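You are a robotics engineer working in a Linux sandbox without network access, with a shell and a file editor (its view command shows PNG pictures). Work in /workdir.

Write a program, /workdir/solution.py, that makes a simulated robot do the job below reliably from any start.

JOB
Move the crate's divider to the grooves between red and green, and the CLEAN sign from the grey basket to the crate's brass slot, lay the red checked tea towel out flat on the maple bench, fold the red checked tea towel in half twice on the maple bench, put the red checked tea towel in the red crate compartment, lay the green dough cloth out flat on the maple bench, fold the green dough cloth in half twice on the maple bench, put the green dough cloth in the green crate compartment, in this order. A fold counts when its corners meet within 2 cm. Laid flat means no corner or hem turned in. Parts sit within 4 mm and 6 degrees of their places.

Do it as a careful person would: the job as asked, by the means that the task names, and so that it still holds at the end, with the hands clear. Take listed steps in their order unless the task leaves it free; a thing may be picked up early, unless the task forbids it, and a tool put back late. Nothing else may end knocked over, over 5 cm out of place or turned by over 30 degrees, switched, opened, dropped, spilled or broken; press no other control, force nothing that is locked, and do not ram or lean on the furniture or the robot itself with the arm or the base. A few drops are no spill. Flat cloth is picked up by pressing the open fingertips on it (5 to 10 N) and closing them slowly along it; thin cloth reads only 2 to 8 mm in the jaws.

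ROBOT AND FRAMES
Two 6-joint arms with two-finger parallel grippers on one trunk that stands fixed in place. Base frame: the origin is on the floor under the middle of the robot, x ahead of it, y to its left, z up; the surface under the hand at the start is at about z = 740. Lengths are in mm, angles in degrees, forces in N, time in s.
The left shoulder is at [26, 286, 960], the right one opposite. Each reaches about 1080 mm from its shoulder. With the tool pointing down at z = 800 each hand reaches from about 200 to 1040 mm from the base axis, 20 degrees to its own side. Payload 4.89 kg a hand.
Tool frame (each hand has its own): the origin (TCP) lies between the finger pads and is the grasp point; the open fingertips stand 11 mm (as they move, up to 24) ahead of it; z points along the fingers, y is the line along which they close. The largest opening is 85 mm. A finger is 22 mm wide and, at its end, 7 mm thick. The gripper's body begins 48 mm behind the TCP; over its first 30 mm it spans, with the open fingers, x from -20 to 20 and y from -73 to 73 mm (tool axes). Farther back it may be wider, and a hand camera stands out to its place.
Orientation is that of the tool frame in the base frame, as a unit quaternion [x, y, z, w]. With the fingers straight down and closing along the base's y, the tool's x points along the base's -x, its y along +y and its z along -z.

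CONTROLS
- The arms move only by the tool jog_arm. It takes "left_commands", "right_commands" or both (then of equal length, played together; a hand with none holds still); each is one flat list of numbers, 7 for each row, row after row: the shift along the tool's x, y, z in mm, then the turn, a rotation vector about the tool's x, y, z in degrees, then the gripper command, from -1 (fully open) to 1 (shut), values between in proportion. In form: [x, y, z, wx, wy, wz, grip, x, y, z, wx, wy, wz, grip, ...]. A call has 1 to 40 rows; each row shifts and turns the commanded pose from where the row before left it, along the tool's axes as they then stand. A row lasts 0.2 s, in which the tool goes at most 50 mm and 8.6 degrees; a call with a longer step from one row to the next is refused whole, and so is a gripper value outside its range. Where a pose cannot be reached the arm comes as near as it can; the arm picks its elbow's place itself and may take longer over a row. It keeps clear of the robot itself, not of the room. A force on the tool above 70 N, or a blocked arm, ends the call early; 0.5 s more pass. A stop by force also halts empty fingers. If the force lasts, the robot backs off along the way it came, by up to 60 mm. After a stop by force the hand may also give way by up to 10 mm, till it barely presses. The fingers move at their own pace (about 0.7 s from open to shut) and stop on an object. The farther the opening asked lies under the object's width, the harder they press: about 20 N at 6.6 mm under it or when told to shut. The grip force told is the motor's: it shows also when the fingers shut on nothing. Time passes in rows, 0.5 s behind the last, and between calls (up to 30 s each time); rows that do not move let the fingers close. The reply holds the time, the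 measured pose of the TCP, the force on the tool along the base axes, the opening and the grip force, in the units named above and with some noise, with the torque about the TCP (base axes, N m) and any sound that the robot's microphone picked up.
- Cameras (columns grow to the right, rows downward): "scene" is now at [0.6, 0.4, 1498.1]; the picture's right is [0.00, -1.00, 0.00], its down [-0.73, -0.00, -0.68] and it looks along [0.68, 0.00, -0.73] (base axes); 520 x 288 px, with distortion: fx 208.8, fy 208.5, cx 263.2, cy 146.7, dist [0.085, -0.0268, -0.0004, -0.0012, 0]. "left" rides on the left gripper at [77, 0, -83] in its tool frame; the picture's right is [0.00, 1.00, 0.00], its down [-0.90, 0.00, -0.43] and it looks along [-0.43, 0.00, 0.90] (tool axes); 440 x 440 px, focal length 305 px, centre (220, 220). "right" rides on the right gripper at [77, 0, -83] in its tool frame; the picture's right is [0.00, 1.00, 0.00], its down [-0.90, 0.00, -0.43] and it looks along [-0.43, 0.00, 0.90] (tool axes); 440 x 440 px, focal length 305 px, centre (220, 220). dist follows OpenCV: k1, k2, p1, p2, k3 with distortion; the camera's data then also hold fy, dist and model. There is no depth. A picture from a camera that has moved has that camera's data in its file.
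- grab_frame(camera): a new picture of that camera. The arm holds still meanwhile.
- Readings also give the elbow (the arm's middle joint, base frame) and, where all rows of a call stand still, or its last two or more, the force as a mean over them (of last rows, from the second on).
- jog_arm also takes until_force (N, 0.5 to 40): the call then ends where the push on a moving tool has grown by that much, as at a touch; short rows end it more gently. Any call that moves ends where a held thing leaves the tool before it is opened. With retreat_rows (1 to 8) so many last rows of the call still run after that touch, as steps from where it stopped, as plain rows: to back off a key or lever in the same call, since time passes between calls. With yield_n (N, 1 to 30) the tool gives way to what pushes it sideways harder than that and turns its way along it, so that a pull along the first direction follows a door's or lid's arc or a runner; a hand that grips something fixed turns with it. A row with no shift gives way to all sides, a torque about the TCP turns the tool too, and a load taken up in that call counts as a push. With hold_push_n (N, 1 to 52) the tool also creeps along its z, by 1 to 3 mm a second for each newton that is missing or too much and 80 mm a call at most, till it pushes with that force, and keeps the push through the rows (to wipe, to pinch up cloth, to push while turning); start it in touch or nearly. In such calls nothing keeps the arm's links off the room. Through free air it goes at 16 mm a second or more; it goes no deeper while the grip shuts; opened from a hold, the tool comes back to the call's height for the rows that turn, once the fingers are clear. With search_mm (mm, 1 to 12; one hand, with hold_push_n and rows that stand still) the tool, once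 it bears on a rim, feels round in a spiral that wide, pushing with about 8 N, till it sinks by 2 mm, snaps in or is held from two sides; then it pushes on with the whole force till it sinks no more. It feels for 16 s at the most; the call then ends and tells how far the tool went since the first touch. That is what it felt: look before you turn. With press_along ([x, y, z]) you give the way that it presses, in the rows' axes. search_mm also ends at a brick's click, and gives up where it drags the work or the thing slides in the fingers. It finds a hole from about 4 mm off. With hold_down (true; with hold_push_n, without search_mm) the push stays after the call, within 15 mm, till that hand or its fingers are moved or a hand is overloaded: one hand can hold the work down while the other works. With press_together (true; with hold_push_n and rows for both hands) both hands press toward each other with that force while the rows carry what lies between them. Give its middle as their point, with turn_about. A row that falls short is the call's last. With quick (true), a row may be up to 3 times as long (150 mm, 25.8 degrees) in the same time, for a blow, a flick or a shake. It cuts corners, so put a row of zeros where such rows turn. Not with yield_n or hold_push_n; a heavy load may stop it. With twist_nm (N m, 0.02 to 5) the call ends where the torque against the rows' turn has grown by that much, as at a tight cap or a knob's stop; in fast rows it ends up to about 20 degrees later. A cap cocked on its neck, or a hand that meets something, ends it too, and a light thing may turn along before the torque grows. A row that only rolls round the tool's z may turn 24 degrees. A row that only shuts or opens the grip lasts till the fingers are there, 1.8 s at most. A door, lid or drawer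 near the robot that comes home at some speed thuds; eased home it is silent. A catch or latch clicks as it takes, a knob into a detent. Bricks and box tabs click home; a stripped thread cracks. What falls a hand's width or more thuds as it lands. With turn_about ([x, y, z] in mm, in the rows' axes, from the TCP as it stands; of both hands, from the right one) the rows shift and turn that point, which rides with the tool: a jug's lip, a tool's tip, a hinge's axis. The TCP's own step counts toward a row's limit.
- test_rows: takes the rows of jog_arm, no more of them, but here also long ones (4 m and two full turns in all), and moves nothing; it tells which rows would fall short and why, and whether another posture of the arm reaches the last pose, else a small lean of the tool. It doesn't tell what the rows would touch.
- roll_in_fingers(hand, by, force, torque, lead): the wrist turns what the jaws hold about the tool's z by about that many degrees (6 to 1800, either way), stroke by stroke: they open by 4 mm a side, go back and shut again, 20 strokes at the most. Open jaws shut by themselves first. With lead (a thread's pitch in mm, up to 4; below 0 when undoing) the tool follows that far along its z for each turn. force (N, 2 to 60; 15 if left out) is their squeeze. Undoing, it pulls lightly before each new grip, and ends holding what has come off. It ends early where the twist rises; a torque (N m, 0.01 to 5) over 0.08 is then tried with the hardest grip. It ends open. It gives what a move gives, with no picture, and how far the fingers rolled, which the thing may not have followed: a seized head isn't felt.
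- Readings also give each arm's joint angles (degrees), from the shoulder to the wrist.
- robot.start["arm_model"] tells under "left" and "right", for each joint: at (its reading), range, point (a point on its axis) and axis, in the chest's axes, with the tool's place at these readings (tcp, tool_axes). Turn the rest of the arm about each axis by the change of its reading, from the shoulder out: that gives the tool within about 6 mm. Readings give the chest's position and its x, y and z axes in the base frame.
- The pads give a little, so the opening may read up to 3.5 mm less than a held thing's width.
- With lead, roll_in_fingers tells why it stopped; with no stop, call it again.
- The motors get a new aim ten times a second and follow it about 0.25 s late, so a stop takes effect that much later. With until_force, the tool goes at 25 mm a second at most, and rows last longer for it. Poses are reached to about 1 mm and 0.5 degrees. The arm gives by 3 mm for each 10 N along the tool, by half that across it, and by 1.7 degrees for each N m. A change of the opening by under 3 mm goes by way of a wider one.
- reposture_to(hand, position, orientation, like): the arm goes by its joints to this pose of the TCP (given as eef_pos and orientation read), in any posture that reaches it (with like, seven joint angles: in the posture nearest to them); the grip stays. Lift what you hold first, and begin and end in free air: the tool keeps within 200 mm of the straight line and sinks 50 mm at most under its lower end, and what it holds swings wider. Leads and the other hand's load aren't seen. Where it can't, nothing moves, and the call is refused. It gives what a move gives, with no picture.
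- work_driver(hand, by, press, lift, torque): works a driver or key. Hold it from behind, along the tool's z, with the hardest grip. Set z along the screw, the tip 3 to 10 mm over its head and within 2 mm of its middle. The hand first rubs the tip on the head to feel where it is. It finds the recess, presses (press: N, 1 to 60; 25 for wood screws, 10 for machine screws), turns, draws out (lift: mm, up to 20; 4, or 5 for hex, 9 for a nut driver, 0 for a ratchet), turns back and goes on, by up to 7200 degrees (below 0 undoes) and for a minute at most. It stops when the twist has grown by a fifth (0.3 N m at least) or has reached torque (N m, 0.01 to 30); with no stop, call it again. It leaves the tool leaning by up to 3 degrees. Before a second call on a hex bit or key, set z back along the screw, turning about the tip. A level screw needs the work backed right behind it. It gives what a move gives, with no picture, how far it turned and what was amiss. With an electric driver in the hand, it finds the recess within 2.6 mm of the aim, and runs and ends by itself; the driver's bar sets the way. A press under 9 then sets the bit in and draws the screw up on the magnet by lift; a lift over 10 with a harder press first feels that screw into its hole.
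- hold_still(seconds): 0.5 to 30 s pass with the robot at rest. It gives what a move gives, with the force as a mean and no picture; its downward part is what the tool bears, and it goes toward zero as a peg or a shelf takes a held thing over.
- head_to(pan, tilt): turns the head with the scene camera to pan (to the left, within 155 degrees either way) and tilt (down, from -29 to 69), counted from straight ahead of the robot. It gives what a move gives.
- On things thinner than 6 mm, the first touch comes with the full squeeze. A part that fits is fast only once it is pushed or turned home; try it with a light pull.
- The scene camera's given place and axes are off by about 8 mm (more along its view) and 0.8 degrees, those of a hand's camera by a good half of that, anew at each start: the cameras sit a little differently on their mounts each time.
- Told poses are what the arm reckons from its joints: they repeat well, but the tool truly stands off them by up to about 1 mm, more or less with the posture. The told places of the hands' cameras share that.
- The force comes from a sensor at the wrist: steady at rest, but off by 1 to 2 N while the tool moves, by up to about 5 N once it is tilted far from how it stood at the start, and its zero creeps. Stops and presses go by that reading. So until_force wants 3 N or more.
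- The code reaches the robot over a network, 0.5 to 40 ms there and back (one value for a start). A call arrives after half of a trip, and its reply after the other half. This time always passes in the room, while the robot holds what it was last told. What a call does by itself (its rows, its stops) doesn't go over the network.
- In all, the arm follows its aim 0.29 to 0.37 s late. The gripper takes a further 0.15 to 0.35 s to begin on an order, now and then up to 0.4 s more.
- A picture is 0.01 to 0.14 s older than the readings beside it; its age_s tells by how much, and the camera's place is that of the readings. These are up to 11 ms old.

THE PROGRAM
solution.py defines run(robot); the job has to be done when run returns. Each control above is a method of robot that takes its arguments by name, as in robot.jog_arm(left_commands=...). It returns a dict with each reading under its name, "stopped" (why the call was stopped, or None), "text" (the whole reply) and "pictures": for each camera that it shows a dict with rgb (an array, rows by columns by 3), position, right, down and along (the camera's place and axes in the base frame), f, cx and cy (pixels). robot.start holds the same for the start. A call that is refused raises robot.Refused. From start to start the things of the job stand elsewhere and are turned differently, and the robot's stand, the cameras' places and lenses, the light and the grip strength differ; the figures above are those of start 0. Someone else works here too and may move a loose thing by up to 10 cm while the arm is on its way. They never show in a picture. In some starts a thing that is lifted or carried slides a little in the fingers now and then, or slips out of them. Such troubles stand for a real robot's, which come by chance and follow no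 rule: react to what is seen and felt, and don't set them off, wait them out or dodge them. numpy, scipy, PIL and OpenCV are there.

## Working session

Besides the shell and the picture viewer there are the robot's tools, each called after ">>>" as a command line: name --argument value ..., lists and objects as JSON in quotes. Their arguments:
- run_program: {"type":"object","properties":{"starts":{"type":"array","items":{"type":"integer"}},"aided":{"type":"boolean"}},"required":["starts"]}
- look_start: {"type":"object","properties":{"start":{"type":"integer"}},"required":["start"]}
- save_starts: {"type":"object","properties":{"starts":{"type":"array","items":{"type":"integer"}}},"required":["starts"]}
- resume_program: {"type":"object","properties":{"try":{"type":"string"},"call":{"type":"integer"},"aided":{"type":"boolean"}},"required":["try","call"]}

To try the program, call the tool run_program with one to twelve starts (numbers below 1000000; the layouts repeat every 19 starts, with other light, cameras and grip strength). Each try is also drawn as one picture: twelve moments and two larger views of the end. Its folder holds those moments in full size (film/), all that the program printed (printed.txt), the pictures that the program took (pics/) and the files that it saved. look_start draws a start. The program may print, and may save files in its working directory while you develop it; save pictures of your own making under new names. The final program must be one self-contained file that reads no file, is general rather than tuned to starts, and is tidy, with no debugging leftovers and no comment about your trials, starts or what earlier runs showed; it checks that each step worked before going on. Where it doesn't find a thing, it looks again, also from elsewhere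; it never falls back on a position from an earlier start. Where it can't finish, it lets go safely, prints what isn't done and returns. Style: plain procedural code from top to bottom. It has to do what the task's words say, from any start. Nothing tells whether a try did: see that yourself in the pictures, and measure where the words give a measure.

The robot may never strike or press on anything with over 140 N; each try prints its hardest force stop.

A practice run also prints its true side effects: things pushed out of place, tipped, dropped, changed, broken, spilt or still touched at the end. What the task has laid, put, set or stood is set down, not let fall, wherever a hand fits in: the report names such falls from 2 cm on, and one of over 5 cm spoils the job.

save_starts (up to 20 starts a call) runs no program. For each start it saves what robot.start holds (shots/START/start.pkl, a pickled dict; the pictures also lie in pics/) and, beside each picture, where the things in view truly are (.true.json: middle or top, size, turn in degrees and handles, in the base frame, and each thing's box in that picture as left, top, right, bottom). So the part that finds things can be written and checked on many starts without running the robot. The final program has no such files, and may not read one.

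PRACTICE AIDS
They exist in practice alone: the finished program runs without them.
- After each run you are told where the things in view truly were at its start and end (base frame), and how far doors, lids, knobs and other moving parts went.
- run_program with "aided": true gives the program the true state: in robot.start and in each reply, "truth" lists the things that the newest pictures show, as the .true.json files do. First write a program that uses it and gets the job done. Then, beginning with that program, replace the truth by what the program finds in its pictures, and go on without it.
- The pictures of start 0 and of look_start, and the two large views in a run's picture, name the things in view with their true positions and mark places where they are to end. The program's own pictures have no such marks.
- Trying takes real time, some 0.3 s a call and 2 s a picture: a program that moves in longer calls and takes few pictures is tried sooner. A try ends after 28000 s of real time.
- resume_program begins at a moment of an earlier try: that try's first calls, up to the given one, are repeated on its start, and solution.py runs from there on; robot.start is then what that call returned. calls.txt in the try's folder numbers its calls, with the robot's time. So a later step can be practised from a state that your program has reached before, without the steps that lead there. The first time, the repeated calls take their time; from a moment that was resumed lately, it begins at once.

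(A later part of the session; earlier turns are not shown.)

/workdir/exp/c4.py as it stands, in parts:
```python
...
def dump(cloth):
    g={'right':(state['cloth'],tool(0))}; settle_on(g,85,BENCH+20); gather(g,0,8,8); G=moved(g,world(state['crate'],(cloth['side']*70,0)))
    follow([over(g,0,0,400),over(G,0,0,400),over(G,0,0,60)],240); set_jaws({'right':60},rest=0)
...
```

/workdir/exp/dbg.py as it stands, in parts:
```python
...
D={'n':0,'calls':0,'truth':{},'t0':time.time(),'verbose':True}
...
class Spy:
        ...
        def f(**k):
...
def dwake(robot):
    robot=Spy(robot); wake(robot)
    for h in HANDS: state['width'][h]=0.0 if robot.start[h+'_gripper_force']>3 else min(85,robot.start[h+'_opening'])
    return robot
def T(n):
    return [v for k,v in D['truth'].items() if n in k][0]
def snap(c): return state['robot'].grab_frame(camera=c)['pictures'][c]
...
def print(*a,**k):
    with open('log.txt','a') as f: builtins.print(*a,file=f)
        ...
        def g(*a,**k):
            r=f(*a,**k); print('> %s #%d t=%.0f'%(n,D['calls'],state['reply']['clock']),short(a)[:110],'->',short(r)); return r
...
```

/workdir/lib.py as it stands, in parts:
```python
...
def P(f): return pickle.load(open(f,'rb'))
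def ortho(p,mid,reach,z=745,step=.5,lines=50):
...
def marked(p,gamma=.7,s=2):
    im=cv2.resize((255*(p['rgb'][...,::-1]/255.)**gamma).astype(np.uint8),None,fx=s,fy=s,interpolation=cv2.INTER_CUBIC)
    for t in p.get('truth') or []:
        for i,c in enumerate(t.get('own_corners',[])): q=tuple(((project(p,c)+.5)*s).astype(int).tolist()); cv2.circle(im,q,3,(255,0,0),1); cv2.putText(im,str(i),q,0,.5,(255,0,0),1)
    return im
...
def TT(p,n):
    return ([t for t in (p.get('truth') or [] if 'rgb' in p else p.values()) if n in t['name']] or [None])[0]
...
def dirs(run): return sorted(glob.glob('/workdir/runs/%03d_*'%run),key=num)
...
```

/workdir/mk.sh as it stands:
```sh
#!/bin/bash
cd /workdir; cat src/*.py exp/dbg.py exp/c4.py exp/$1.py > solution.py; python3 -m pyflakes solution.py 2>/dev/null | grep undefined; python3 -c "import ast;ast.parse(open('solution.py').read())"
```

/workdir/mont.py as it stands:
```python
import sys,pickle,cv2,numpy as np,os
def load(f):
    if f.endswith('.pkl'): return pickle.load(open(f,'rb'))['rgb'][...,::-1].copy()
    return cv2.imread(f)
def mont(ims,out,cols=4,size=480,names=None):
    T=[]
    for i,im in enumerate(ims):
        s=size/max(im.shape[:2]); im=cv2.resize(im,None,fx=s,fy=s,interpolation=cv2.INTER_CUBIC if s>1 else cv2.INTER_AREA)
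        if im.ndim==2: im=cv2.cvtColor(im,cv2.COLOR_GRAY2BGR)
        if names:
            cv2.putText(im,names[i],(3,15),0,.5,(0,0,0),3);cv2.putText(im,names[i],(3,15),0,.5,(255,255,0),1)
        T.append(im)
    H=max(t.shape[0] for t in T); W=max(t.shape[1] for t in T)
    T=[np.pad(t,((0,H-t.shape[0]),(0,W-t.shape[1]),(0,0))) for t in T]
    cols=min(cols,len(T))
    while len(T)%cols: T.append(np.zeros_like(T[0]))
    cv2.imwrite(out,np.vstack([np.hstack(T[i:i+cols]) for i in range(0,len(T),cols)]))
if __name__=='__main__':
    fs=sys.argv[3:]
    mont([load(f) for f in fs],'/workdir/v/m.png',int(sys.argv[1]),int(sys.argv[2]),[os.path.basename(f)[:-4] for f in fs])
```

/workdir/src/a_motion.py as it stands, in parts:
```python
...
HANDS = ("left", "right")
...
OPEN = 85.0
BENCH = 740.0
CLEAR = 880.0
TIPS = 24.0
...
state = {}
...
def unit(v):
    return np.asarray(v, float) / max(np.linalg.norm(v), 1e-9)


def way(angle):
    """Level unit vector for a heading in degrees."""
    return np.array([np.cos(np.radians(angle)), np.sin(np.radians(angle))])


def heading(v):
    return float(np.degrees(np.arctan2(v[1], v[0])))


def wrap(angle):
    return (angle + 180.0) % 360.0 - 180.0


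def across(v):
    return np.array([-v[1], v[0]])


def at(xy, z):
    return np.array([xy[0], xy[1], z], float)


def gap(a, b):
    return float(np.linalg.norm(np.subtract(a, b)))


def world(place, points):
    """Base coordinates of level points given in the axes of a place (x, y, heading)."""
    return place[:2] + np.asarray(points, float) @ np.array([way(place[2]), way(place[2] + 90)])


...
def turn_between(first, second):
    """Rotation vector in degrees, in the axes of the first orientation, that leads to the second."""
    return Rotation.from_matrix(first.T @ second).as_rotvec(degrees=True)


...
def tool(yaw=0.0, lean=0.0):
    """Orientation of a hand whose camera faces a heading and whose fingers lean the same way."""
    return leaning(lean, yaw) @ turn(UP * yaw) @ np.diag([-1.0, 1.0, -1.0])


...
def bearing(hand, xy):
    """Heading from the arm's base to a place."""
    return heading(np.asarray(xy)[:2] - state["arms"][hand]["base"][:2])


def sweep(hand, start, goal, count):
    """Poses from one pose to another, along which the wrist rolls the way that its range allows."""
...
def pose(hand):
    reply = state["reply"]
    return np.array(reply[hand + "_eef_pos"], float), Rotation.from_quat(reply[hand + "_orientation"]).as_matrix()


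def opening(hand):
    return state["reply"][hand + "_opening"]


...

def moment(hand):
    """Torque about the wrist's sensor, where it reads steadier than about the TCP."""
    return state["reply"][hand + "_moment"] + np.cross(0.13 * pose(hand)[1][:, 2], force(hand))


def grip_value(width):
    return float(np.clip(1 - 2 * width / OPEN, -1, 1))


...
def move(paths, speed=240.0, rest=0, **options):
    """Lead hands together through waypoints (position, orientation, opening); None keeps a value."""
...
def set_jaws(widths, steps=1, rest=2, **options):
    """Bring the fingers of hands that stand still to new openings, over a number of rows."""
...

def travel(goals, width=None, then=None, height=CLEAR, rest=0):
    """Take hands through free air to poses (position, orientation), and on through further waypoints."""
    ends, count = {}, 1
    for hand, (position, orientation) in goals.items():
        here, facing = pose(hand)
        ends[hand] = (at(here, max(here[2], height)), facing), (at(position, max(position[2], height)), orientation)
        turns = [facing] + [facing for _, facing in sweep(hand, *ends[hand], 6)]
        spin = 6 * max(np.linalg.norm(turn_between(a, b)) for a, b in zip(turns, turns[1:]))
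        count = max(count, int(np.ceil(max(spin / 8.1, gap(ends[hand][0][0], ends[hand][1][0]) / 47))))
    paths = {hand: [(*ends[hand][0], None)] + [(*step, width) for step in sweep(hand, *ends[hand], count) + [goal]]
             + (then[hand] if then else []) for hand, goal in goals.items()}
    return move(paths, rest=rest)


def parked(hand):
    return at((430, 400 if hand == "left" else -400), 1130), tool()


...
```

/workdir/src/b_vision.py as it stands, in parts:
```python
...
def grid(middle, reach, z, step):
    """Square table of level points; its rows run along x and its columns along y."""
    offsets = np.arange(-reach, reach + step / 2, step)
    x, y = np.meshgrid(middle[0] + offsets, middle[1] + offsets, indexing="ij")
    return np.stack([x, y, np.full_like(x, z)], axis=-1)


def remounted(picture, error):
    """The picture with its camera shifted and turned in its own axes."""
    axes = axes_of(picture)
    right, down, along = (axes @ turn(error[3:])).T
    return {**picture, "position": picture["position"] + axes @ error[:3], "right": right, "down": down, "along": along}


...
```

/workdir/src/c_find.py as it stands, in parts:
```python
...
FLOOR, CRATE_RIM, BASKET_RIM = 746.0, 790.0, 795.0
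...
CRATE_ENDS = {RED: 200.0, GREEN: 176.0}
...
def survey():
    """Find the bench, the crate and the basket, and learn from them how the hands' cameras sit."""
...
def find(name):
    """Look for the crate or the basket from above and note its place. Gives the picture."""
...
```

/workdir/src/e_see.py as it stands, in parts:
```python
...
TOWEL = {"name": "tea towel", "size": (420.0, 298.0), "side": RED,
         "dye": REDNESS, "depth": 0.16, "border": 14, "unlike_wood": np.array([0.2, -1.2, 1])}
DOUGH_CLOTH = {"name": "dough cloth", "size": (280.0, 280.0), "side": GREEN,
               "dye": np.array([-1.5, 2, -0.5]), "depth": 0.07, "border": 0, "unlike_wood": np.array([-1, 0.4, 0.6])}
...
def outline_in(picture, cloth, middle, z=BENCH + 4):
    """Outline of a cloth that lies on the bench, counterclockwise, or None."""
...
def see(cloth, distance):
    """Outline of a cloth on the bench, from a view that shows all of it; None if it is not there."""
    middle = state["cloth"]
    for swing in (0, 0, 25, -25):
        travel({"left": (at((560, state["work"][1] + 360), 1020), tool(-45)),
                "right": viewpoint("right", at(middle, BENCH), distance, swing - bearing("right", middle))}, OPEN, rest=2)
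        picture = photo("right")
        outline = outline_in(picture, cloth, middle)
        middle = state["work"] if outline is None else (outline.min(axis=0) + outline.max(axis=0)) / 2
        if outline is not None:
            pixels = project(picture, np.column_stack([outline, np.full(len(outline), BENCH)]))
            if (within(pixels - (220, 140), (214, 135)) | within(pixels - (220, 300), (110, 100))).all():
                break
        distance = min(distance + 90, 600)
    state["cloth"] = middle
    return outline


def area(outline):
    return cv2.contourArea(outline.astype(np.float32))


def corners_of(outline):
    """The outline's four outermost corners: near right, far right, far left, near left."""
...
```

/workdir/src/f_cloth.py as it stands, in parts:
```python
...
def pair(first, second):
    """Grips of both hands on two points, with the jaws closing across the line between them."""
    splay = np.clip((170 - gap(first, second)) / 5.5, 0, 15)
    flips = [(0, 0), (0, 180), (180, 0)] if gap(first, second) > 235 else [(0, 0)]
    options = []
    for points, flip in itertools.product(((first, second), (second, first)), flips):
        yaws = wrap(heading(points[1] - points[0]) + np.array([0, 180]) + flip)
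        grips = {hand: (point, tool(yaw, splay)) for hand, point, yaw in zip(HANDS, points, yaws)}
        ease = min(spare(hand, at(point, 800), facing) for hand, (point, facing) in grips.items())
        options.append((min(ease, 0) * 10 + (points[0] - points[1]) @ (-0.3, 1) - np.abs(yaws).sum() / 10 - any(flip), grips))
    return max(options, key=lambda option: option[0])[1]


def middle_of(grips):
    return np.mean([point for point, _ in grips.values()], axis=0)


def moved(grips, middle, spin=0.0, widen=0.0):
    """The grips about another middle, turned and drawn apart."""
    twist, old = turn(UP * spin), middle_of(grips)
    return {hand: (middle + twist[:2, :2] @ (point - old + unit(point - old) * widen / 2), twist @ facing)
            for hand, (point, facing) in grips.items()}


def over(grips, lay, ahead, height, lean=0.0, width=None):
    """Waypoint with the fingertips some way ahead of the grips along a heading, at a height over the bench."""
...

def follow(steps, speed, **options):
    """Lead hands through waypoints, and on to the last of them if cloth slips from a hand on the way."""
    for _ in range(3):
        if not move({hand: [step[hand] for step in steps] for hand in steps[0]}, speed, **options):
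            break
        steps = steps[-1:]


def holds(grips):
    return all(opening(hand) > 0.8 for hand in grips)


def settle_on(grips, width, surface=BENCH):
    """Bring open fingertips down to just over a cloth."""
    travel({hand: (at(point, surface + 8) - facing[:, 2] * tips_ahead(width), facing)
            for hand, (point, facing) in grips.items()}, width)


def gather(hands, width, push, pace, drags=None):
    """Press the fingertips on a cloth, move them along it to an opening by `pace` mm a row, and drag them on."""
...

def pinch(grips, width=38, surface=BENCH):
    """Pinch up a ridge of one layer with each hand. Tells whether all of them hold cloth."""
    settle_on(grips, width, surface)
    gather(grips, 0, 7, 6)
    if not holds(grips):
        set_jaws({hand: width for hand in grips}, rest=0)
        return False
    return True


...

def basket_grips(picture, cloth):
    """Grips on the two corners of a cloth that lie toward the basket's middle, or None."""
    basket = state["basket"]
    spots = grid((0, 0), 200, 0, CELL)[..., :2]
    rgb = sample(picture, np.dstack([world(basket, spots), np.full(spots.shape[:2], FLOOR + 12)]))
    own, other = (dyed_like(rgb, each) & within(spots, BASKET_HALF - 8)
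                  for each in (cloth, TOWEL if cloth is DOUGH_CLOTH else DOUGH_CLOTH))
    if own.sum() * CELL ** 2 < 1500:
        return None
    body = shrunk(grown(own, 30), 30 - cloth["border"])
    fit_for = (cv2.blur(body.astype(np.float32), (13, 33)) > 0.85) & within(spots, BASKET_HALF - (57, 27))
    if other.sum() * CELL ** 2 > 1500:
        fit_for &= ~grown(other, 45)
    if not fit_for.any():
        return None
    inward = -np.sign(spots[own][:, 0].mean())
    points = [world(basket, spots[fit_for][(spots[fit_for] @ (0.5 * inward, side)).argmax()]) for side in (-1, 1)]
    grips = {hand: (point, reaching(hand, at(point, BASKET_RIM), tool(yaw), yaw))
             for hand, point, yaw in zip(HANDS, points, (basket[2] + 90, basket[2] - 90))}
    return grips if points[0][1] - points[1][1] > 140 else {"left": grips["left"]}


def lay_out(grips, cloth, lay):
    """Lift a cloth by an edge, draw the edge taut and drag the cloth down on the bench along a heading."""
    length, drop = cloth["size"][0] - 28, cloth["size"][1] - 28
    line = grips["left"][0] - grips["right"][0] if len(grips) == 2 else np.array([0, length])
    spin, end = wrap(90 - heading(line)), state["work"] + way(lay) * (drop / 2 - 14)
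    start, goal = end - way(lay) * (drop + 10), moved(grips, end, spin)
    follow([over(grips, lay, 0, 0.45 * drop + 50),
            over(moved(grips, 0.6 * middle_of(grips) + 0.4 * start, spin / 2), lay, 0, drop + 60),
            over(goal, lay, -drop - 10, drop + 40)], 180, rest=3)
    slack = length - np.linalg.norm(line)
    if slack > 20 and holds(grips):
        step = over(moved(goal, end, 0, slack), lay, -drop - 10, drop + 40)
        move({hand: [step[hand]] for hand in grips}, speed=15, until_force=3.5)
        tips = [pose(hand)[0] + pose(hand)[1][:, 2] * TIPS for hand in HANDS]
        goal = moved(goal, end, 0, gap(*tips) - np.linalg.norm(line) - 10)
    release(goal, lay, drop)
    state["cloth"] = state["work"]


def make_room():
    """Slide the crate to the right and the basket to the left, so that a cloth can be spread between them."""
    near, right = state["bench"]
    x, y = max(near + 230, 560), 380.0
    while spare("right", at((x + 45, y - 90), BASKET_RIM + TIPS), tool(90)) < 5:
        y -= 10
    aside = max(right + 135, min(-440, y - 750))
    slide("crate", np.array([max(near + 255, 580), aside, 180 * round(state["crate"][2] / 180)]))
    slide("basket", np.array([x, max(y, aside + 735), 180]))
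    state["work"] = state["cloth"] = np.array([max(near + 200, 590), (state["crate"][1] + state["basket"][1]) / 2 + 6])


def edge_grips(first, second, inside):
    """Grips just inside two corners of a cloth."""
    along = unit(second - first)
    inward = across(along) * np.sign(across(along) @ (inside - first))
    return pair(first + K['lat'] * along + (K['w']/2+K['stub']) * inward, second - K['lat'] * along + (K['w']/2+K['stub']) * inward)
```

```bash
cd /workdir; cat > lg.sh <<'E'
for d in /workdir/runs/$1_*; do echo ${d##*_}; grep -E "^(==|##)" $d/log.txt | sed -e 's/ t=/ /; s/real=[0-9]* //; s/seen \[[^]]*\] //; s/err.*//; s/, /,/g; s/^== //; s/\.0 / /g' ; done
E
bash lg.sh 037
```

```text
start1
first #49 114 open 0.87 top 757 sides [188,278,197,273] area 0.802 
dou (56,17,18,3) 0 [[6.8,13.3]] #61 153 open 0.48 top 775 sides [131,226,147,232] area 0.429 
dou (42,9,16,1) 180 [[5.7,0.0],[2.7,0.0]] #80 206 open 0.5 top 774 sides [123,234,152,235] area 0.442 
dou (42,9,16,2) 0 [[0.0,0.0],[0.0,0.0]] #98 266 open 0.51 top 774 sides [132,227,159,237] area 0.455 
dou (56,17,18,2) 180 [[1.9,0.0],[7.2,1.5]] #114 322 open 0.64 top 777 sides [131,185,189,256] area 0.576 
dou (42,9,16,3) 0 [[4.2,6.1]] #124 359 open 0.82 top 771 sides [183,232,187,248] area 0.759 
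dou (56,17,18,1) 180 [[7.2,7.6]] #134 395 open 0.85 top 760 sides [204,250,187,256] area 0.783 
dou (50,5,20,2) 0 [[6.5,3.0]] #146 445 open 0.85 top 761 sides [201,274,185,260] area 0.791 
start2
first #49 109 open 0.82 top 757 sides [151,280,185,271] area 0.765 
dou (56,17,18,1) 0 [[6.5,6.8]] #59 144 open 0.33 top 795 sides [129,158,78,153] area 0.286 
dou (50,5,20,2) 180 [[7.2,3.6]] #69 179 open 0.6 top 782 sides [136,132,121,204] area 0.550 
dou (56,17,18,3) 0 [[2.9,11.2]] #79 215 open 0.85 top 764 sides [271,151,241,271] area 0.789 
dou (42,9,16,1) 180 [[6.1,2.5]] #90 250 open 0.93 top 761 sides [247,278,275,271] area 0.865 
dou (42,9,16,2) 0 [[2.5,2.5]] #99 280 open 1 top 750 sides [273,280,276,277] area 0.934 
dou (56,17,18,2) 180 [[2.9,8.7]] #111 316 open 0.4 top 780 sides [236,184,114,212] area 0.352 
dou (42,9,16,3) 0 [[6.5,5.1]] #121 354 open 0.55 top 783 sides [261,221,126,184] area 0.487 
start3
first #41 90 open 0.82 top 759 sides [295,409,139,420] area 0.797 
tea (56,17,18,2) 0 [[8.8,2.3]] #52 124 open 0.96 top 760 sides [292,411,237,420] area 0.940 
tea (42,9,16,3) 180 [[2.3,2.3]] #61 154 open 0.84 top 767 sides [248,396,213,419] area 0.822 
tea (56,17,18,1) 0 [[2.1,2.3]] #70 184 open 0.83 top 761 sides [210,417,215,407] area 0.797 
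tea (50,5,20,2) 180 [[2.3,2.1]] #79 215 open 1 top 756 sides [290,421,287,402] area 0.970 
tea (56,17,18,3) 0 [[6.3,2.7]] #88 252 open 0.8 top 769 sides [228,405,210,375] area 0.762 
tea (42,9,16,1) 180 [[2.7,2.3]] #97 287 open 0.79 top 770 sides [213,406,188,415] area 0.778 
tea (42,9,16,2) 0 [[2.3,2.3]] #106 321 open 0.98 top 763 sides [267,405,268,420] area 0.952 
start4
first #41 84 open 0.68 top 768 sides [266,350,83,344] area 0.659 
tea (42,9,16,2) 0 [[2.8,10.4]] #51 120 open 0.84 top 775 sides [293,346,230,313] area 0.812 
tea (56,17,18,2) 180 [[2.4,7.2]] #61 159 open 0.83 top 767 sides [249,357,258,401] area 0.811 
tea (42,9,16,3) 0 [[2.4,2.4]] #73 192 open 1 top 749 sides [290,412,289,422] area 0.972 
tea (56,17,18,1) 180 [[2.4,6.0]] #82 227 open 0.9 top 765 sides [225,413,280,422] area 0.875 
tea (50,5,20,2) 0 [[2.4,2.4]] #93 258 open 0.99 top 758 sides [290,414,283,422] area 0.967 
tea (56,17,18,3) 180 [[11.2,3.2]] #104 290 open 0.83 top 760 sides [194,408,280,421] area 0.810 
tea (42,9,16,1) 0 [[2.4,2.4]] #113 320 open 0.99 top 749 sides [282,414,282,418] area 0.955 
```

```bash
cd /workdir && cat > who.py <<'E'
# python3 who.py RUN START names idxexpr cols size
exec(open('/workdir/lib.py').read())
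ps=[(f,p) for s in sys.argv[2].split(',') for f in sorted(glob.glob('/workdir/runs/%03d_start%s/p*.pkl'%(int(sys.argv[1]),s))) for p in [P(f)] if set(sys.argv[3].split(','))&set(p['who'])]
ps=eval('ps'+sys.argv[4])
mont([marked(p,.8) for f,p in ps],'/workdir/v/m.png',int(sys.argv[5]),int(sys.argv[6]),[f.split('start')[1][:-4] for f,p in ps])
E
python3 who.py 37 3 release,see "[4:22]" 6 330
```

```text
(no output)
```

View /workdir/v/m.png

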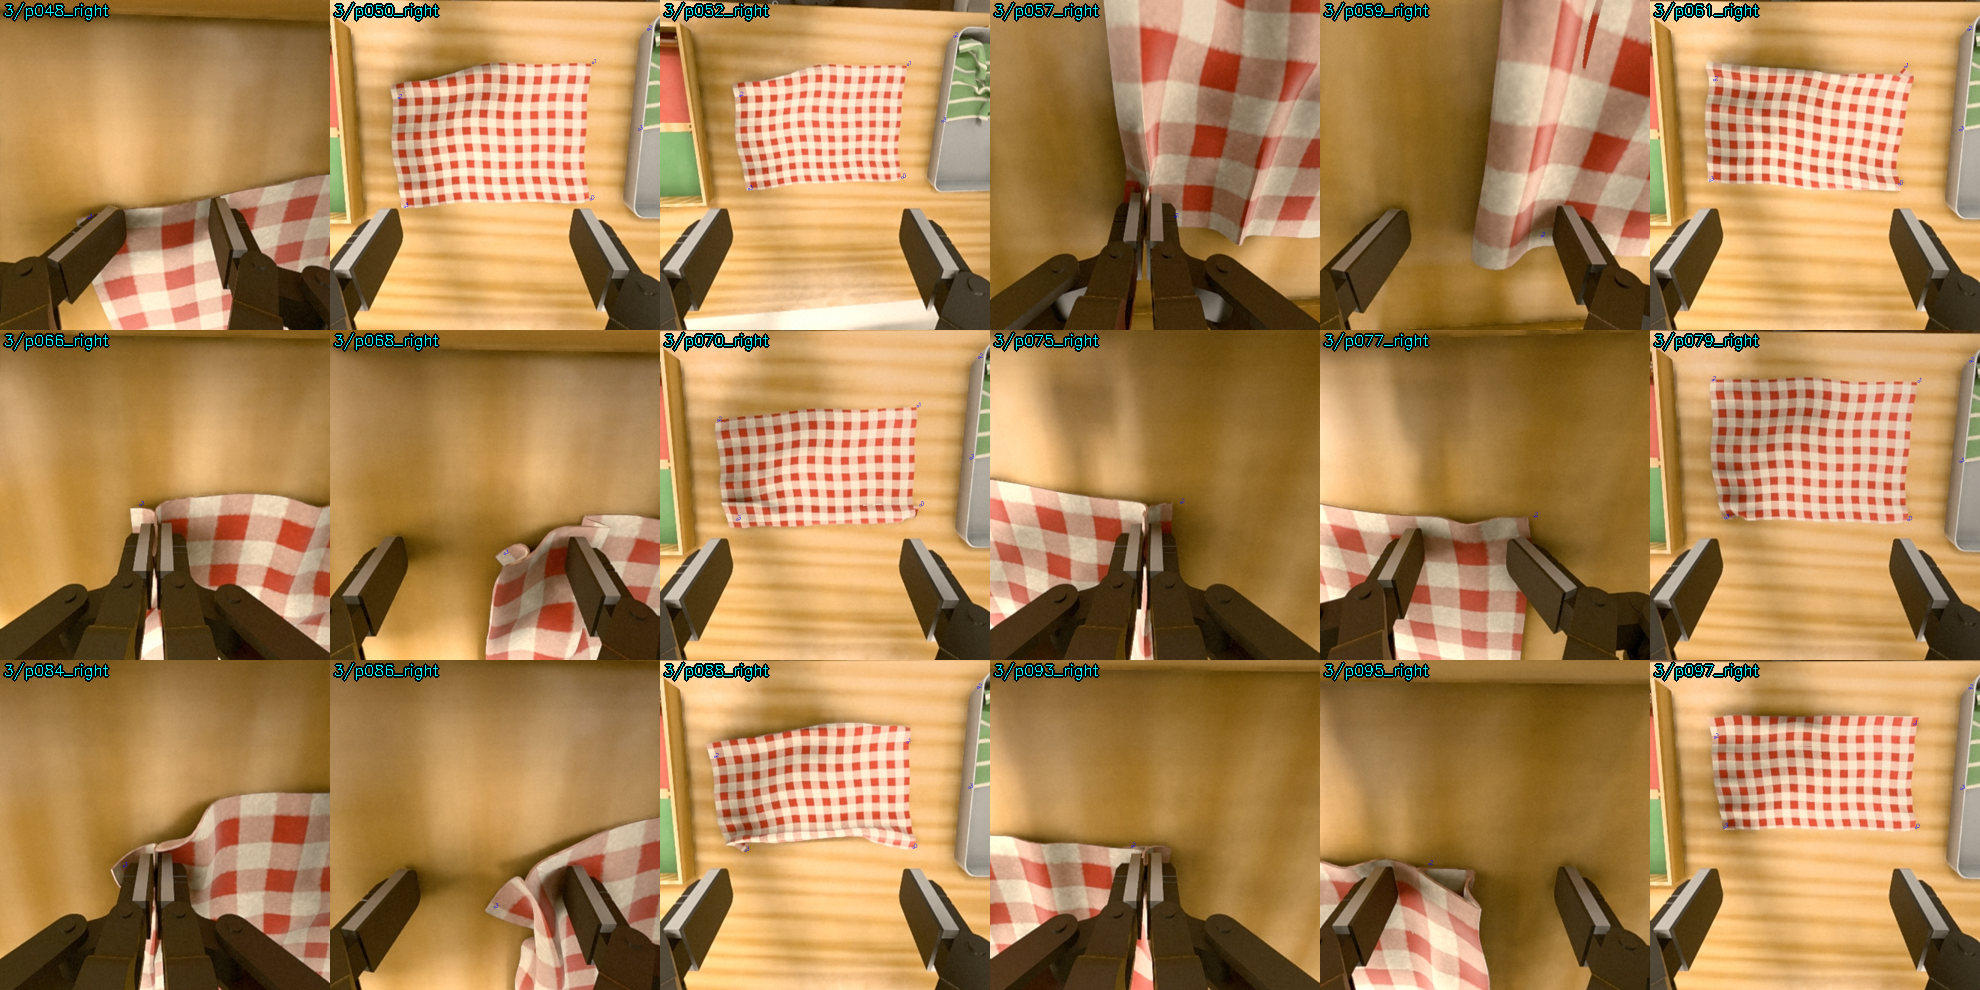

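```bash
cd /workdir; for r in 036_start0 036_start4 036_start5 037_start1 037_start2; do echo $r; grep -E "jog|^==" runs/$r/log.txt | sed -e 's/, /,/g; s/\.[0-9]\([],]\)/\1/g; s/real.*open/open/; s/top.*//' | cut -c1-170 | grep -B2 -E "open 0\.[345]" | head -9; done
```

```text
036_start0
  #56 jog 22r 3s t=111 l [602,405,810] F[0,1,-2] o2.8 g20.1 r [609,249,808] F[1,0,-1] o0.0 g16.4 s
== first #61 t=130 open 0.34 
--
== dou (42,20,16,3) 180 [[6,5]] #102 t=317 open 0.95 
  #105 jog 17r 3s t=334 l [643,71,855] F[1,0,-2] o0.0 g16.1 r [644,-166,854] F[1,-0,-2] o2.4 g19.8 s
== dou (50,12,22,1) 0 [[6,6]] #110 t=352 open 0.43 
  #114 jog 28r 3s t=370 l [739,8,1052] F[0,-1,-0] o2.0 g19.3 r [739,-98,1052] F[0,1,-1] o2.8 g19.7 s
== dou (42,20,16,2) 180 [[4,6]] #117 t=379 open 0.55 
036_start4
== tea (42,20,16,3) 0 [[2,2]] #62 t=161 open 0.92 
  #65 jog 18r 3s t=177 l [536,188,818] F[0,0,-0] o2.4 g23.0 r [542,-190,819] F[-0,-1,0] o0.0 g13.8 s
== tea (50,12,22,1) 180 [[2,6]] #70 t=196 open 0.44 
036_start5
== dou (50,12,22,1) 180 [[2,2]] #73 t=225 open 0.95 
  #76 jog 17r 3s t=241 l [656,93,820] F[0,0,-0] o2.1 g27.3 r [645,-147,820] F[0,-0,-0] o0.0 g15.0 s
== dou (42,20,16,2) 0 [[2,7]] #80 t=253 open 0.57 
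037_start1
  #52 jog 17r 4s t=130 l [655,117,864] F[0,-0,-1] o0.0 g20.0 r [625,-123,864] F[0,-1,-2] o12.9 g25.8 s
  #58 jog 23r 2s t=148 l [717,148,769] F[-2,-0,0] o85.1 g0.1 r [716,-108,770] F[-0,0,-0] o79.4 g0.0 s
== dou (56,17,18,3) 0 [[6,13]] #61 t=153 open 0.48 
  #63 jog 16r 3s t=158 l [434,-29,766] F[-1,-1,0] o41.4 g0.1 r [431,-63,785] F[0,-1,-1] o42.2 g0.0 s
  #74 jog 39r 1s t=194 l [738,38,1052] F[-1,-0,-0] o85.1 g0.1 r [746,-1,1062] F[0,-0,-0] o85.1 g0.1 s
== dou (42,9,16,1) 180 [[5,0],[2,0]] #80 t=206 open 0.5 
  #92 jog 37r 1s t=253 l [440,42,1053] F[-1,0,0] o85.1 g0.0 r [443,-2,1060] F[0,-1,-1] o85.1 g0.1 s
== dou (42,9,16,2) 0 [[0,0],[0,0]] #98 t=266 open 0.51 
037_start2
== first #49 t=109 open 0.82 
  #52 jog 17r 3s t=125 l [632,88,851] F[0,0,-2] o2.5 g34.6 r [662,-152,852] F[1,-0,-1] o0.0 g23.2 s
== dou (56,17,18,1) 0 [[6,6]] #59 t=144 open 0.33 
--
  #102 jog 17r 4s t=296 l [522,82,838] F[0,0,-0] o2.9 g34.6 r [517,-156,837] F[0,0,-0] o0.0 g22.5 s
  #108 jog 17r 2s t=311 l [461,79,780] F[0,1,-0] o60.0 g0.0 r [464,-172,773] F[0,0,-0] o76.0 g0.3 s
== dou (56,17,18,2) 180 [[2,8]] #111 t=316 open 0.4 
  #115 jog 22r 2s t=335 l [441,20,1053] F[-0,-0,0] o2.5 g34.3 r [439,-112,1052] F[0,1,-1] o2.9 g34.6 s
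== dou (42,9,16,3) 0 [[6,5]] #121 t=354 open 0.55 
```

```bash
cd /workdir && cat > t5.py <<'E'
exec(open('lib.py').read())
rows=[]
for run in (34,36,37):
  for d in dirs(run):
    ps=[(f,p) for f in sorted(glob.glob(d+'/p*right.pkl')) for p in [P(f)] if 'see' in p['who']]
    for f,p in ps:
        state.update(p['state']); p=remounted(p,state['mounts']['right'])
        for c in (TOWEL,DOUGH_CLOTH):
            t=TT(p,c['name'])
            if not t or t['lies_open']<0.9: continue
            o=outline_in(p,c,state['cloth']); rows.append((f,c['name'],t,o))
pickle.dump(rows,open('v/flat.pkl','wb'))
E
python3 t5.py; cat > t6.py <<'E'
exec(open('lib.py').read())
def blunt(o,c,r=16):
    tip=o[np.linalg.norm(o-c,axis=1).argmin()]; d=np.linalg.norm(o-tip,axis=1); a=o[d<r]
    return np.linalg.norm(a[:,None]-a,axis=2).max()/(2*r)
R=P('v/flat.pkl'); R.sort(key=lambda r:(r[1],-area(r[3])))
for f,n,t,o in R:
    c=np.array(t['own_corners']); q=corners_of(o); S=np.array(TOWEL['size'] if 'tea' in n else DOUGH_CLOTH['size'])
    if t['lies_open']>=0.95: print(f[5:8],f.split('start')[1][:-10],n[:3],t['lies_open'],int(t['top_z']),'%.3f'%(area(o)/np.prod(S-10)),*[round(S[1-i%2]-gap(q[i],q[i-3])) for i in range(4)],'|',*['%d:%d'%(min(gap(a,b[:2]) for b in c),2*np.degrees(np.arcsin(blunt(o,a)))) for a in q])
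E
python3 t6.py
```

```text
dir 0/p096 dou 1.0 749 1.015 8 4 10 2 | 3:88 3:99 4:93 2:94
dir 2/p073 dou 1.0 752 1.008 13 0 10 5 | 2:79 2:93 2:93 1:79
dir 2/p054 dou 1.0 766 1.007 17 2 10 7 | 7:88 3:88 2:88 2:88
dir 2/p099 dou 1.0 750 1.004 7 2 10 5 | 1:83 3:88 1:88 3:83
dir 2/p100 dou 1.0 747 1.003 10 10 8 2 | 0:88 1:99 2:94 1:79
dir 2/p086 dou 1.0 752 0.990 14 8 13 7 | 3:91 1:91 2:94 3:79
dir 0/p083 dou 0.98 760 0.981 11 10 5 2 | 1:83 3:105 4:88 2:83
dir 2/p066 dou 0.98 753 0.977 17 2 16 10 | 2:95 2:99 3:99 1:83
dir 2/p060 dou 0.97 757 0.969 22 1 18 10 | 0:88 2:100 2:93 2:91
dir 5/p060 dou 0.97 757 0.967 26 8 10 7 | 2:91 1:112 6:107 5:83
dir 12/p095 dou 0.95 758 0.954 28 14 12 5 | 1:83 2:93 3:93 3:83
dir 5/p073 dou 0.95 756 0.949 13 8 39 5 | 1:94 2:100 7:121 6:94
dir 0/p102 dou 0.95 758 0.945 32 1 22 5 | 1:99 3:93 3:93 2:73
dir 4/p073 tea 1.0 749 1.030 4 0 5 4 | 5:99 0:99 5:99 5:105
dir 3/p079 tea 1.0 756 1.028 8 9 2 -2 | 0:105 9:119 6:99 1:94
dir 4/p093 tea 0.99 758 1.025 8 0 7 4 | 6:91 1:99 4:99 4:105
dir 3/p073 tea 0.99 759 1.016 9 10 10 -2 | 0:105 5:101 0:93 3:105
dir 16/p046 tea 0.98 752 1.013 11 -17 -10 3 | 2:89 3:112 26:83 1:94
dir 4/p113 tea 0.99 749 1.013 13 0 16 3 | 3:119 3:99 2:99 3:105
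dir 3/p061 tea 1.0 751 1.012 6 10 8 1 | 2:95 2:100 2:99 1:99
dir 16/p048 tea 0.98 752 1.011 13 1 8 3 | 2:99 3:105 0:105 1:105
dir 3/p106 tea 0.98 763 1.009 22 -2 22 -5 | 11:100 3:93 1:94 12:112
dir 4/p091 tea 0.98 754 1.001 20 5 3 1 | 1:105 5:105 6:99 2:100
dir 12/p047 tea 0.98 752 0.999 28 6 5 3 | 2:105 20:131 2:99 1:99
dir 3/p052 tea 0.96 760 0.996 31 1 2 3 | 30:99 1:99 4:105 0:105
dir 3/p050 tea 0.96 760 0.995 33 1 3 5 | 26:99 1:99 4:105 1:99
dir 3/p095 tea 0.97 762 0.989 10 5 12 1 | 3:105 3:94 4:112 10:112
dir 3/p080 tea 0.95 760 0.984 7 1 2 9 | 0:105 1:93 3:99 4:99
dir 15/p053 tea 0.95 761 0.970 38 3 22 2 | 29:89 1:105 2:100 0:105
dir 4/p084 tea 0.95 759 0.970 10 10 5 15 | 4:105 2:105 3:99 5:102
dir 4/p091 tea 0.99 758 0.197 149 252 179 223 | 136:100 4:93 171:112 227:115
dir 4/p071 tea 1.0 749 0.162 161 271 152 256 | 136:105 6:88 155:105 219:79
```

```bash
cd /workdir && python3 - <<'E'
exec(open('lib.py').read())
ims=[]
for f in ('runs/037_start4/p091_right.pkl','runs/037_start4/p071_right.pkl'):
    p=P(f); state.update(p['state']); p=remounted(p,state['mounts']['right']); o=outline_in(p,TOWEL,state['cloth'])
    im,px=ortho(p,state['cloth'],330,744,1.5,0); cv2.polylines(im,[np.array([px(q) for q in o])],True,(200,0,0),1); ims.append(im)
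mont(ims,'v/m.png',2,400)
E
```

```text
(no output)
```

View /workdir/v/m.png

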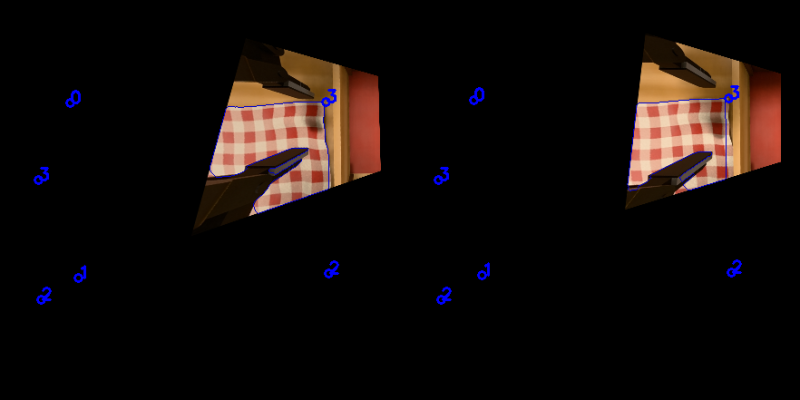

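```bash
cd /workdir && grep -E "#(69|70|89|90) " runs/037_start4/log.txt | cut -c1-330; grep -h jog runs/037_start1/log.txt | sed -e 's/.* g[0-9.]* //' | sort | uniq -c
```

```text
  #70 jog 17r 1s t=188 l [728.3, 207.0, 786.1] F[2.3, 1.4, -2.4] o80.0 g0.1 r [727.8, -194.2, 783.7] F[1.4, -1.2, -4.4] o80.4 g0.0 stopped in row 3 (right hand): the held thing left the tool; the comma 
  #90 jog 17r 2s t=254 l [727.4, 207.2, 795.9] F[-0.5, 1.9, 2.4] o60.0 g0.0 r [726.4, -190.4, 791.5] F[-1.3, -0.5, 0.5] o60.0 g0.1 stopped in row 3 (right hand): the held thing left the tool; the comma 
      3 stopped in row 3 (left hand): the force on the tool changed by as much 
      2 stopped in row 3 (left hand): the held thing left the tool; the comman 
      1 stopped in row 4 (left hand): the force on the tool changed by as much 
      1 stopped in row 4 (left hand): the held thing left the tool; the comman 
      1 stopped in row 5 (left hand): the held thing left the tool; the comman 
      2 stopped in row 5 (right hand): the force on the tool changed by as muc 
      1 stopped in row 9 (left hand): the held thing left the tool; the comman 
```

```bash
cd /workdir && python3 - <<'E'
s=open('src/a_motion.py').read()
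a=s.index("def moment(hand)"); b=s.index("def grip_value")
s=s[:a]+s[b:]
a=s.index("def travel("); b=s.index("def parked")
s=s[:a]+'''def slipped(stop):
    return bool(stop) and "left the tool" in stop


def travel(goals, width=None, height=CLEAR, rest=0):
    """Take hands through free air to poses (position, orientation)."""
    for _ in range(3):
        ends, count = {}, 1
        for hand, (position, orientation) in goals.items():
            here, facing = pose(hand)
            ends[hand] = (at(here, max(here[2], height)), facing), (at(position, max(position[2], height)), orientation)
            turns = [facing] + [facing for _, facing in sweep(hand, *ends[hand], 6)]
            spin = 6 * max(np.linalg.norm(turn_between(a, b)) for a, b in zip(turns, turns[1:]))
            count = max(count, int(np.ceil(max(spin / 8.1, gap(ends[hand][0][0], ends[hand][1][0]) / 47))))
        paths = {hand: [(*ends[hand][0], None)] + [(*step, width) for step in sweep(hand, *ends[hand], count) + [goal]]
                 for hand, goal in goals.items()}
        if not slipped(move(paths, rest=rest)):
            return


'''+s[b:]
open('src/a_motion.py','w').write(s)

s=open('src/e_see.py').read()
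s=s.replace('at(middle, BENCH), distance, swing - bearing("right", middle))}, OPEN, rest=2)','at(middle + (30, 0), BENCH), distance, swing - bearing("right", middle))},\n               OPEN, rest=2)')
s+='''

def sides_of(corners):
    """Lengths of the right, far, left and near side."""
    return np.linalg.norm(np.roll(corners, -1, axis=0) - corners, axis=1)


def angle_at(outline, corner, radius=16):
    """The outline's angle near a corner, in degrees."""
    tip = outline[np.linalg.norm(outline - corner, axis=1).argmin()]
    around = outline[np.linalg.norm(outline - tip, axis=1) < radius]
    return 2 * np.degrees(np.arcsin(np.linalg.norm(around[:, None] - around, axis=2).max() / (2 * radius)))


def lies_flat(outline, cloth):
    """Whether the outline has the cloth's whole area, whole sides and square corners."""
    corners, (length, width) = corners_of(outline), cloth["size"]
    return (area(outline) > (length - 11) * (width - 11) and (sides_of(corners) > np.array([width, length] * 2) - 16).all()
            and all(angle_at(outline, corner) < 125 for corner in corners))
'''
open('src/e_see.py','w').write(s)

s=open('src/f_cloth.py').read()
s=s.replace("np.abs(yaws).sum() / 10 - any(flip), grips))","np.abs(yaws).sum() / 10 - 9 * any(flip), grips))")
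a=s.index("def follow("); b=s.index("def holds")
s=s[:a]+'''def follow(steps, speed, **options):
    """Lead hands through waypoints, also where cloth leaves a hand on the way."""
    for _ in range(3):
        if not slipped(move({hand: [step[hand] for step in steps] for hand in steps[0]}, speed, **options)):
            break
        steps = steps[np.argmin([sum(gap(pose(hand)[0], step[hand][0]) for hand in step) for step in steps]):]


'''+s[b:]
a=s.index("def pinch("); b=s.index("def basket_grips")
s=s[:a]+'''def pinch(grips, width, surface=BENCH, push=7):
    """Pinch up a ridge with each hand and lift it a little. Where a hand has none, all let go. Tells whether they hold."""
    settle_on(grips, width, surface)
    gather(grips, 0, push, 6)
    return lifts(grips, surface - BENCH)


def lifts(grips, base=0.0):
    """Lift pinched cloth a little, and set it back unless every hand keeps it. Tells whether they do."""
    if holds(grips):
        move({hand: [step] for hand, step in over(grips, 0, 0, base + 60).items()}, 120, rest=1)
    if holds(grips):
        return True
    follow([over(grips, 0, 0, base + 15), over(grips, 0, 0, base + 15, 0, 40)], 120)
    return False


'''+s[b:]
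a=s.index("def lay_out("); b=s.index("def make_room")
room=s[b:s.index("def edge_grips")]
s=s[:a].rstrip()+"\n"
a=s.index("def basket_grips"); bg=s[a:]; s=s[:a].rstrip()+"\n"
open('src/f_cloth.py','w').write(s)
open('src/g_flat.py','w').write('''

# ---------------------------------------------------------------- laying a cloth out flat

'''+room+bg+'''

def edge_grips(outline, cloth, lay):
    """Grips just inside the two corners of the outline's best edge, and the heading in which that edge faces."""
    corners, options = corners_of(outline), []
    for first, second in zip(corners, np.roll(corners, -1, axis=0)):
        along = unit(second - first)
        facing = heading(along) - 90
        points = [on_cloth(outline, corner + side * 18 * along + 30 * across(along), across(along))
                  for corner, side in ((first, 1), (second, -1))]
        if gap(*points) > (120 if abs(along[1]) > 0.75 else 240):
            blunt = sum(abs(angle_at(outline, corner, 30) - 95) for corner in (first, second))
            score = 40 * way(facing) @ way(lay) - blunt - 0.5 * abs(gap(first, second) - cloth["size"][0])
            options.append((score, pair(*points), facing))
    tip = corners[np.linalg.norm(corners - outline.mean(axis=0), axis=1).argmax()]
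    inward = unit(outline.mean(axis=0) - tip)
    lone = {"right": (on_cloth(outline, tip + 35 * inward, inward), tool(heading(inward) % 180 - 90))}
    return max(options + [(-1e3, lone, heading(-inward))], key=lambda option: option[0])[1:]


def on_cloth(outline, point, closing):
    """The place nearest to a point at which both open fingertips stand on the cloth."""
    spots = grid(point, 60, 0, 4)[..., :2].reshape(-1, 2)
    for spot in spots[np.argsort(np.linalg.norm(spots - point, axis=1))]:
        if all(cv2.pointPolygonTest(outline.astype(np.float32), tuple(spot + side * 13 * closing), True) > 9 for side in (1, -1)):
            return spot
    return point


def lay_out(grips, cloth, facing):
    """Lift a cloth by an edge, draw that edge taut, drag the cloth down on the bench and smooth the edge out."""
    length, drop = np.array(cloth["size"]) - 30
    line = grips["left"][0] - grips["right"][0] if len(grips) == 2 else way(facing % 180 + 90) * length
    spin = (180 - heading(line)) % 180 - 90
    lay = 180 * (abs(wrap(facing + spin)) > 90)
    goal = moved(grips, state["work"], spin)
    follow([over(grips, lay, 0, 0.45 * drop + 50),
            over(moved(grips, 0.6 * middle_of(grips) + 0.4 * state["work"], spin / 2), lay, 0, drop + 60),
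            over(goal, lay, -100, drop + 50)], 180, rest=3)
    slack = length - np.linalg.norm(line)
    if slack > 20 and holds(grips):
        step = over(moved(goal, state["work"], 0, slack), lay, -100, drop + 50)
        move({hand: [step[hand]] for hand in grips}, speed=15, until_force=3.5)
        span = gap(*(pose(hand)[0] + pose(hand)[1][:, 2] * TIPS for hand in HANDS))
        goal = moved(goal, state["work"], 0, span - np.linalg.norm(line) - 10)
    end = drop / 2 - 75
    follow([over(goal, lay, *step) for step in ((end - drop, drop + 30), (end - drop + 10, drop - 14), (end - 30, 44, -9),
                                                (end + 3, 24, -9), (end, 7, -9))], 150)
    if holds(grips):
        gather(goal, 60, 5, 9, {hand: way(lay) * 80 + unit(point - middle_of(goal)) * 12 for hand, (point, _) in goal.items()})
    else:
        set_jaws({hand: 60 for hand in grips}, rest=0)
    state["cloth"] = state["work"]
    return lay


def fetch(cloth):
    """Take a cloth from the basket to the bench."""
    for _ in range(4):
        travel({"right": parked("right")})
        grips = basket_grips(find("basket"), cloth)
        if grips is None or pinch(grips, 42, FLOOR + 3):
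            break
    if grips is not None:
        lay_out(grips, cloth, 180)


def lay_flat(cloth):
    """Lay a cloth out by one edge after the other until it lies flat. Gives its corners."""
    lay = 180
    for _ in range(10):
        outline = see(cloth, 500)
        if outline is None:
            fetch(cloth)
        elif lies_flat(outline, cloth):
            return corners_of(outline)
        else:
            grips, facing = edge_grips(outline, cloth, lay + 180)
            lay = lay_out(grips, cloth, facing) if pinch(grips, 46) else facing
    raise RuntimeError(f"the {cloth['name']} does not lie flat")
''')
open('src/h_fold.py','w').write('''

# ---------------------------------------------------------------- folding and stowing
# A fold is made by pinching up its crease, lifting until the halves hang side by side, and dragging them down together.

def comb_out(grips, lay, height, lean):
    """Open leaning fingers and draw them up and ahead, so that the held crease tips forward."""
    follow([over(grips, lay, 0, height + z, lean, 30) for z in (8, 9, 10)]
           + [over(grips, lay, 24, height + 31, lean), over(grips, lay, 65, height + 80)], 100)


def fold_once(cloth, corners):
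    """Fold the flat cloth with the crease to the left. Gives the new corners, or None where it failed."""
    near, far = (corners[0] + corners[3]) / 2, (corners[1] + corners[2]) / 2
    along = unit(far - near)
    grips = pair(near + along * 14, far - along * 14)
    if not pinch(grips, K['w1']):
        return None
    drop = cloth["size"][0] / 2
    goal, start = moved(grips, state["work"] + (0, 105), -heading(along)), -drop - 85
    follow([over(grips, 90, 0, 0.6 * drop), over(goal, 90, start + drop / 2, drop + 10), over(goal, 90, start, drop + 5)],
           150, rest=2)
    follow([over(goal, 90, start + ahead, z) for ahead, z in
            ((25, drop - 30), (70, drop - 80), (80, drop - 45), (drop + 20, 30), (drop + 40, 14), (drop + 85, 12))], 130)
    set_jaws({hand: 45 for hand in grips}, rest=0)
    return corners_of(see(cloth, 400))


def fold_again(cloth, corners):
    """Fold the halved cloth with the crease on the far side. Gives the new corners, or None where it failed."""
    right, left = (corners[0] + corners[1]) / 2, (corners[2] + corners[3]) / 2
    along = unit(left - right)
    grips = pair(right + along * 22 + across(along) * K['bias'], left - along * 16 + across(along) * K['bias'])
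    closed, loose = ({hand: grips[hand]} for hand in HANDS)
    settle_on(grips, OPEN, BENCH + 25)
    follow([over(closed, 0, 0, 0)], 100)
    gather(closed, 0, 5, 4.5)
    follow([over(closed, 0, 0, 50)], 100)
    follow([over(loose, 0, 0, 0)], 100)
    gather(loose, K['w2'], 4.2, 4.5)
    if K['w2']:
        follow([over(loose, 0, 0, 6), *(over(loose, 0, 0, 6.5 + index % 2 / 2, 0, w) for index, w in enumerate((30, 22, 15, 8, 0, 0, 0)))], 100)
    if not lifts(grips):
        return None
    drop = cloth["size"][1] / 2 - 44
    goal, start = moved(grips, state["work"] + (60, 0), 90 - heading(along)), -drop - 60
    follow([over(goal, 0, start + drop / 2, drop + 20, 12), over(goal, 0, start, drop + 20, 25)], 130, rest=2)
    lag('hang',cloth)
    follow([over(goal, 0, start + ahead, z, lean) for ahead, z, lean in
            ((25, drop - 25, 25), (55, drop - 55, 35), (drop + 10, 22, 45), (drop + 60, 18, 45))], 110)
    comb_out(goal, 0, 18, 45)
    return corners_of(see(cloth, 340))


def stow(cloth, corners):
    """Take the folded cloth by its last crease and draw it over the wall into its compartment."""
    along = unit(corners[2] - corners[1])
    point = corners[1] + (corners[2] - corners[1]) * K['part'] + across(along) * 34
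    grips = {"right": (point, tool(heading(along)))}
    if not pinch(grips, 80, BENCH + 12, 5):
        return False
    crate, side = state["crate"], cloth["side"]
    lay, drop = (crate[2] + 90) % 180 - 90, cloth["size"][1] / 2 - 37
    wall = min((world(crate, (side * u, 0)) for u in (3, CRATE_ENDS[side])), key=lambda point: point[0])
    goal = moved(grips, wall + way(lay + 90) * ((point - corners.mean(axis=0)) @ along), lay + 90 - heading(along))
    follow([over(grips, lay, -40, drop + 110), over(goal, lay, -40, drop + 110), over(goal, lay, -40, drop + 60, 15)], 130, rest=2)
    lag('carry',cloth)
    follow([over(goal, lay, *step) for step in ((-15, drop + 32, 15), (50, drop - 10, 22), (drop - 10, 42, 30), (drop + 16, 25, 30))], 100)
    comb_out(goal, lay, 25, 30)
    find("crate")
''')
E
cat > exp/c4.py <<'E'
K={}
def C(cloth): return np.array(T(cloth['name'])['own_corners'])
def spread(cloth):
    c=C(cloth); return round(max(gap(a,b) for a in c for b in c))
def seed(): return int(abs(sum(state['robot'].start['left_eef_pos'])*10))
def v3(v): return '(%d,%d,%d)'%tuple(np.round(v))
def head(tag,cloth): return '== %s %s #%d t=%.0f'%(tag,cloth['name'][:3],D['calls'],state['reply']['clock'])
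def order(cloth):
    c=C(cloth); i=np.argsort(c[:,0]); n=sorted(i[:2],key=lambda k:c[k,1]); f=sorted(i[2:],key=lambda k:c[k,1])
    D['order']=[f[1],f[0],n[0],n[1]]
def layers(cloth):
    c=C(cloth)[D['order']]; return 'in-out far %s near %s  top-bot %s'%(v3(c[1]-c[0]),v3(c[2]-c[3]),v3(c[3]-c[0]))
def lag(tag,cloth):
    if D['truth']: snap('right'); print('==   ',tag,layers(cloth),[opening(h) for h in HANDS])
def watch():
    def after(name,g):
        f=globals()[name]
        def w(*a,**k):
            r=f(*a,**k)
            if D['truth']: g(r,*a)
            return r
        globals()[name]=w
    def seen(o,cloth,dist):
        if dist==500 and o is not None: D.setdefault('lays',[]).append('%d/%d%s'%(T(cloth['name'])['lies_open']*100,T(cloth['name'])['top_z']-740,D.pop('op',''))); order(cloth)
    after('see',seen)
    after('lifts',lambda r,g,*a:D.update(op=D.get('op','')+('' if r else 'x')))
    after('lay_flat',lambda r,c:print(head('flat',c),*D.pop('lays')))
    after('fold_once',lambda r,c,q:print(head('F1',c),r is not None and sides_of(r).round(),layers(c).split('  ')[0]))
    after('fold_again',lambda r,c,q:print(head('F2',c),r is not None and sides_of(r).round(),layers(c),'S',spread(c)))
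    after('stow',lambda r,c,q:print(head('ST',c),layers(c),'S',spread(c),T(c['name'])['lies_open'],T(c['name'])['top_z']))
E
cat > exp/e26.py <<'E'
@guarded
def run(robot):
    robot=dwake(robot); D['verbose']=False; k=seed(); watch()
    survey(); make_room()
    K.update(w1=40,bias=3,w2=[0,40][k%2],part=[.33,.45][k//2%2]); print('##',K)
    for cloth in (TOWEL,DOUGH_CLOTH):
        fetch(cloth)
        for _ in range(2):
            q=fold_once(cloth,lay_flat(cloth))
            if q is not None: break
        q=fold_again(cloth,q)
        if q is None: q=fold_again(cloth,corners_of(see(cloth,400)))
        stow(cloth,q)
E
./mk.sh e26
```

```text
(no output)
```

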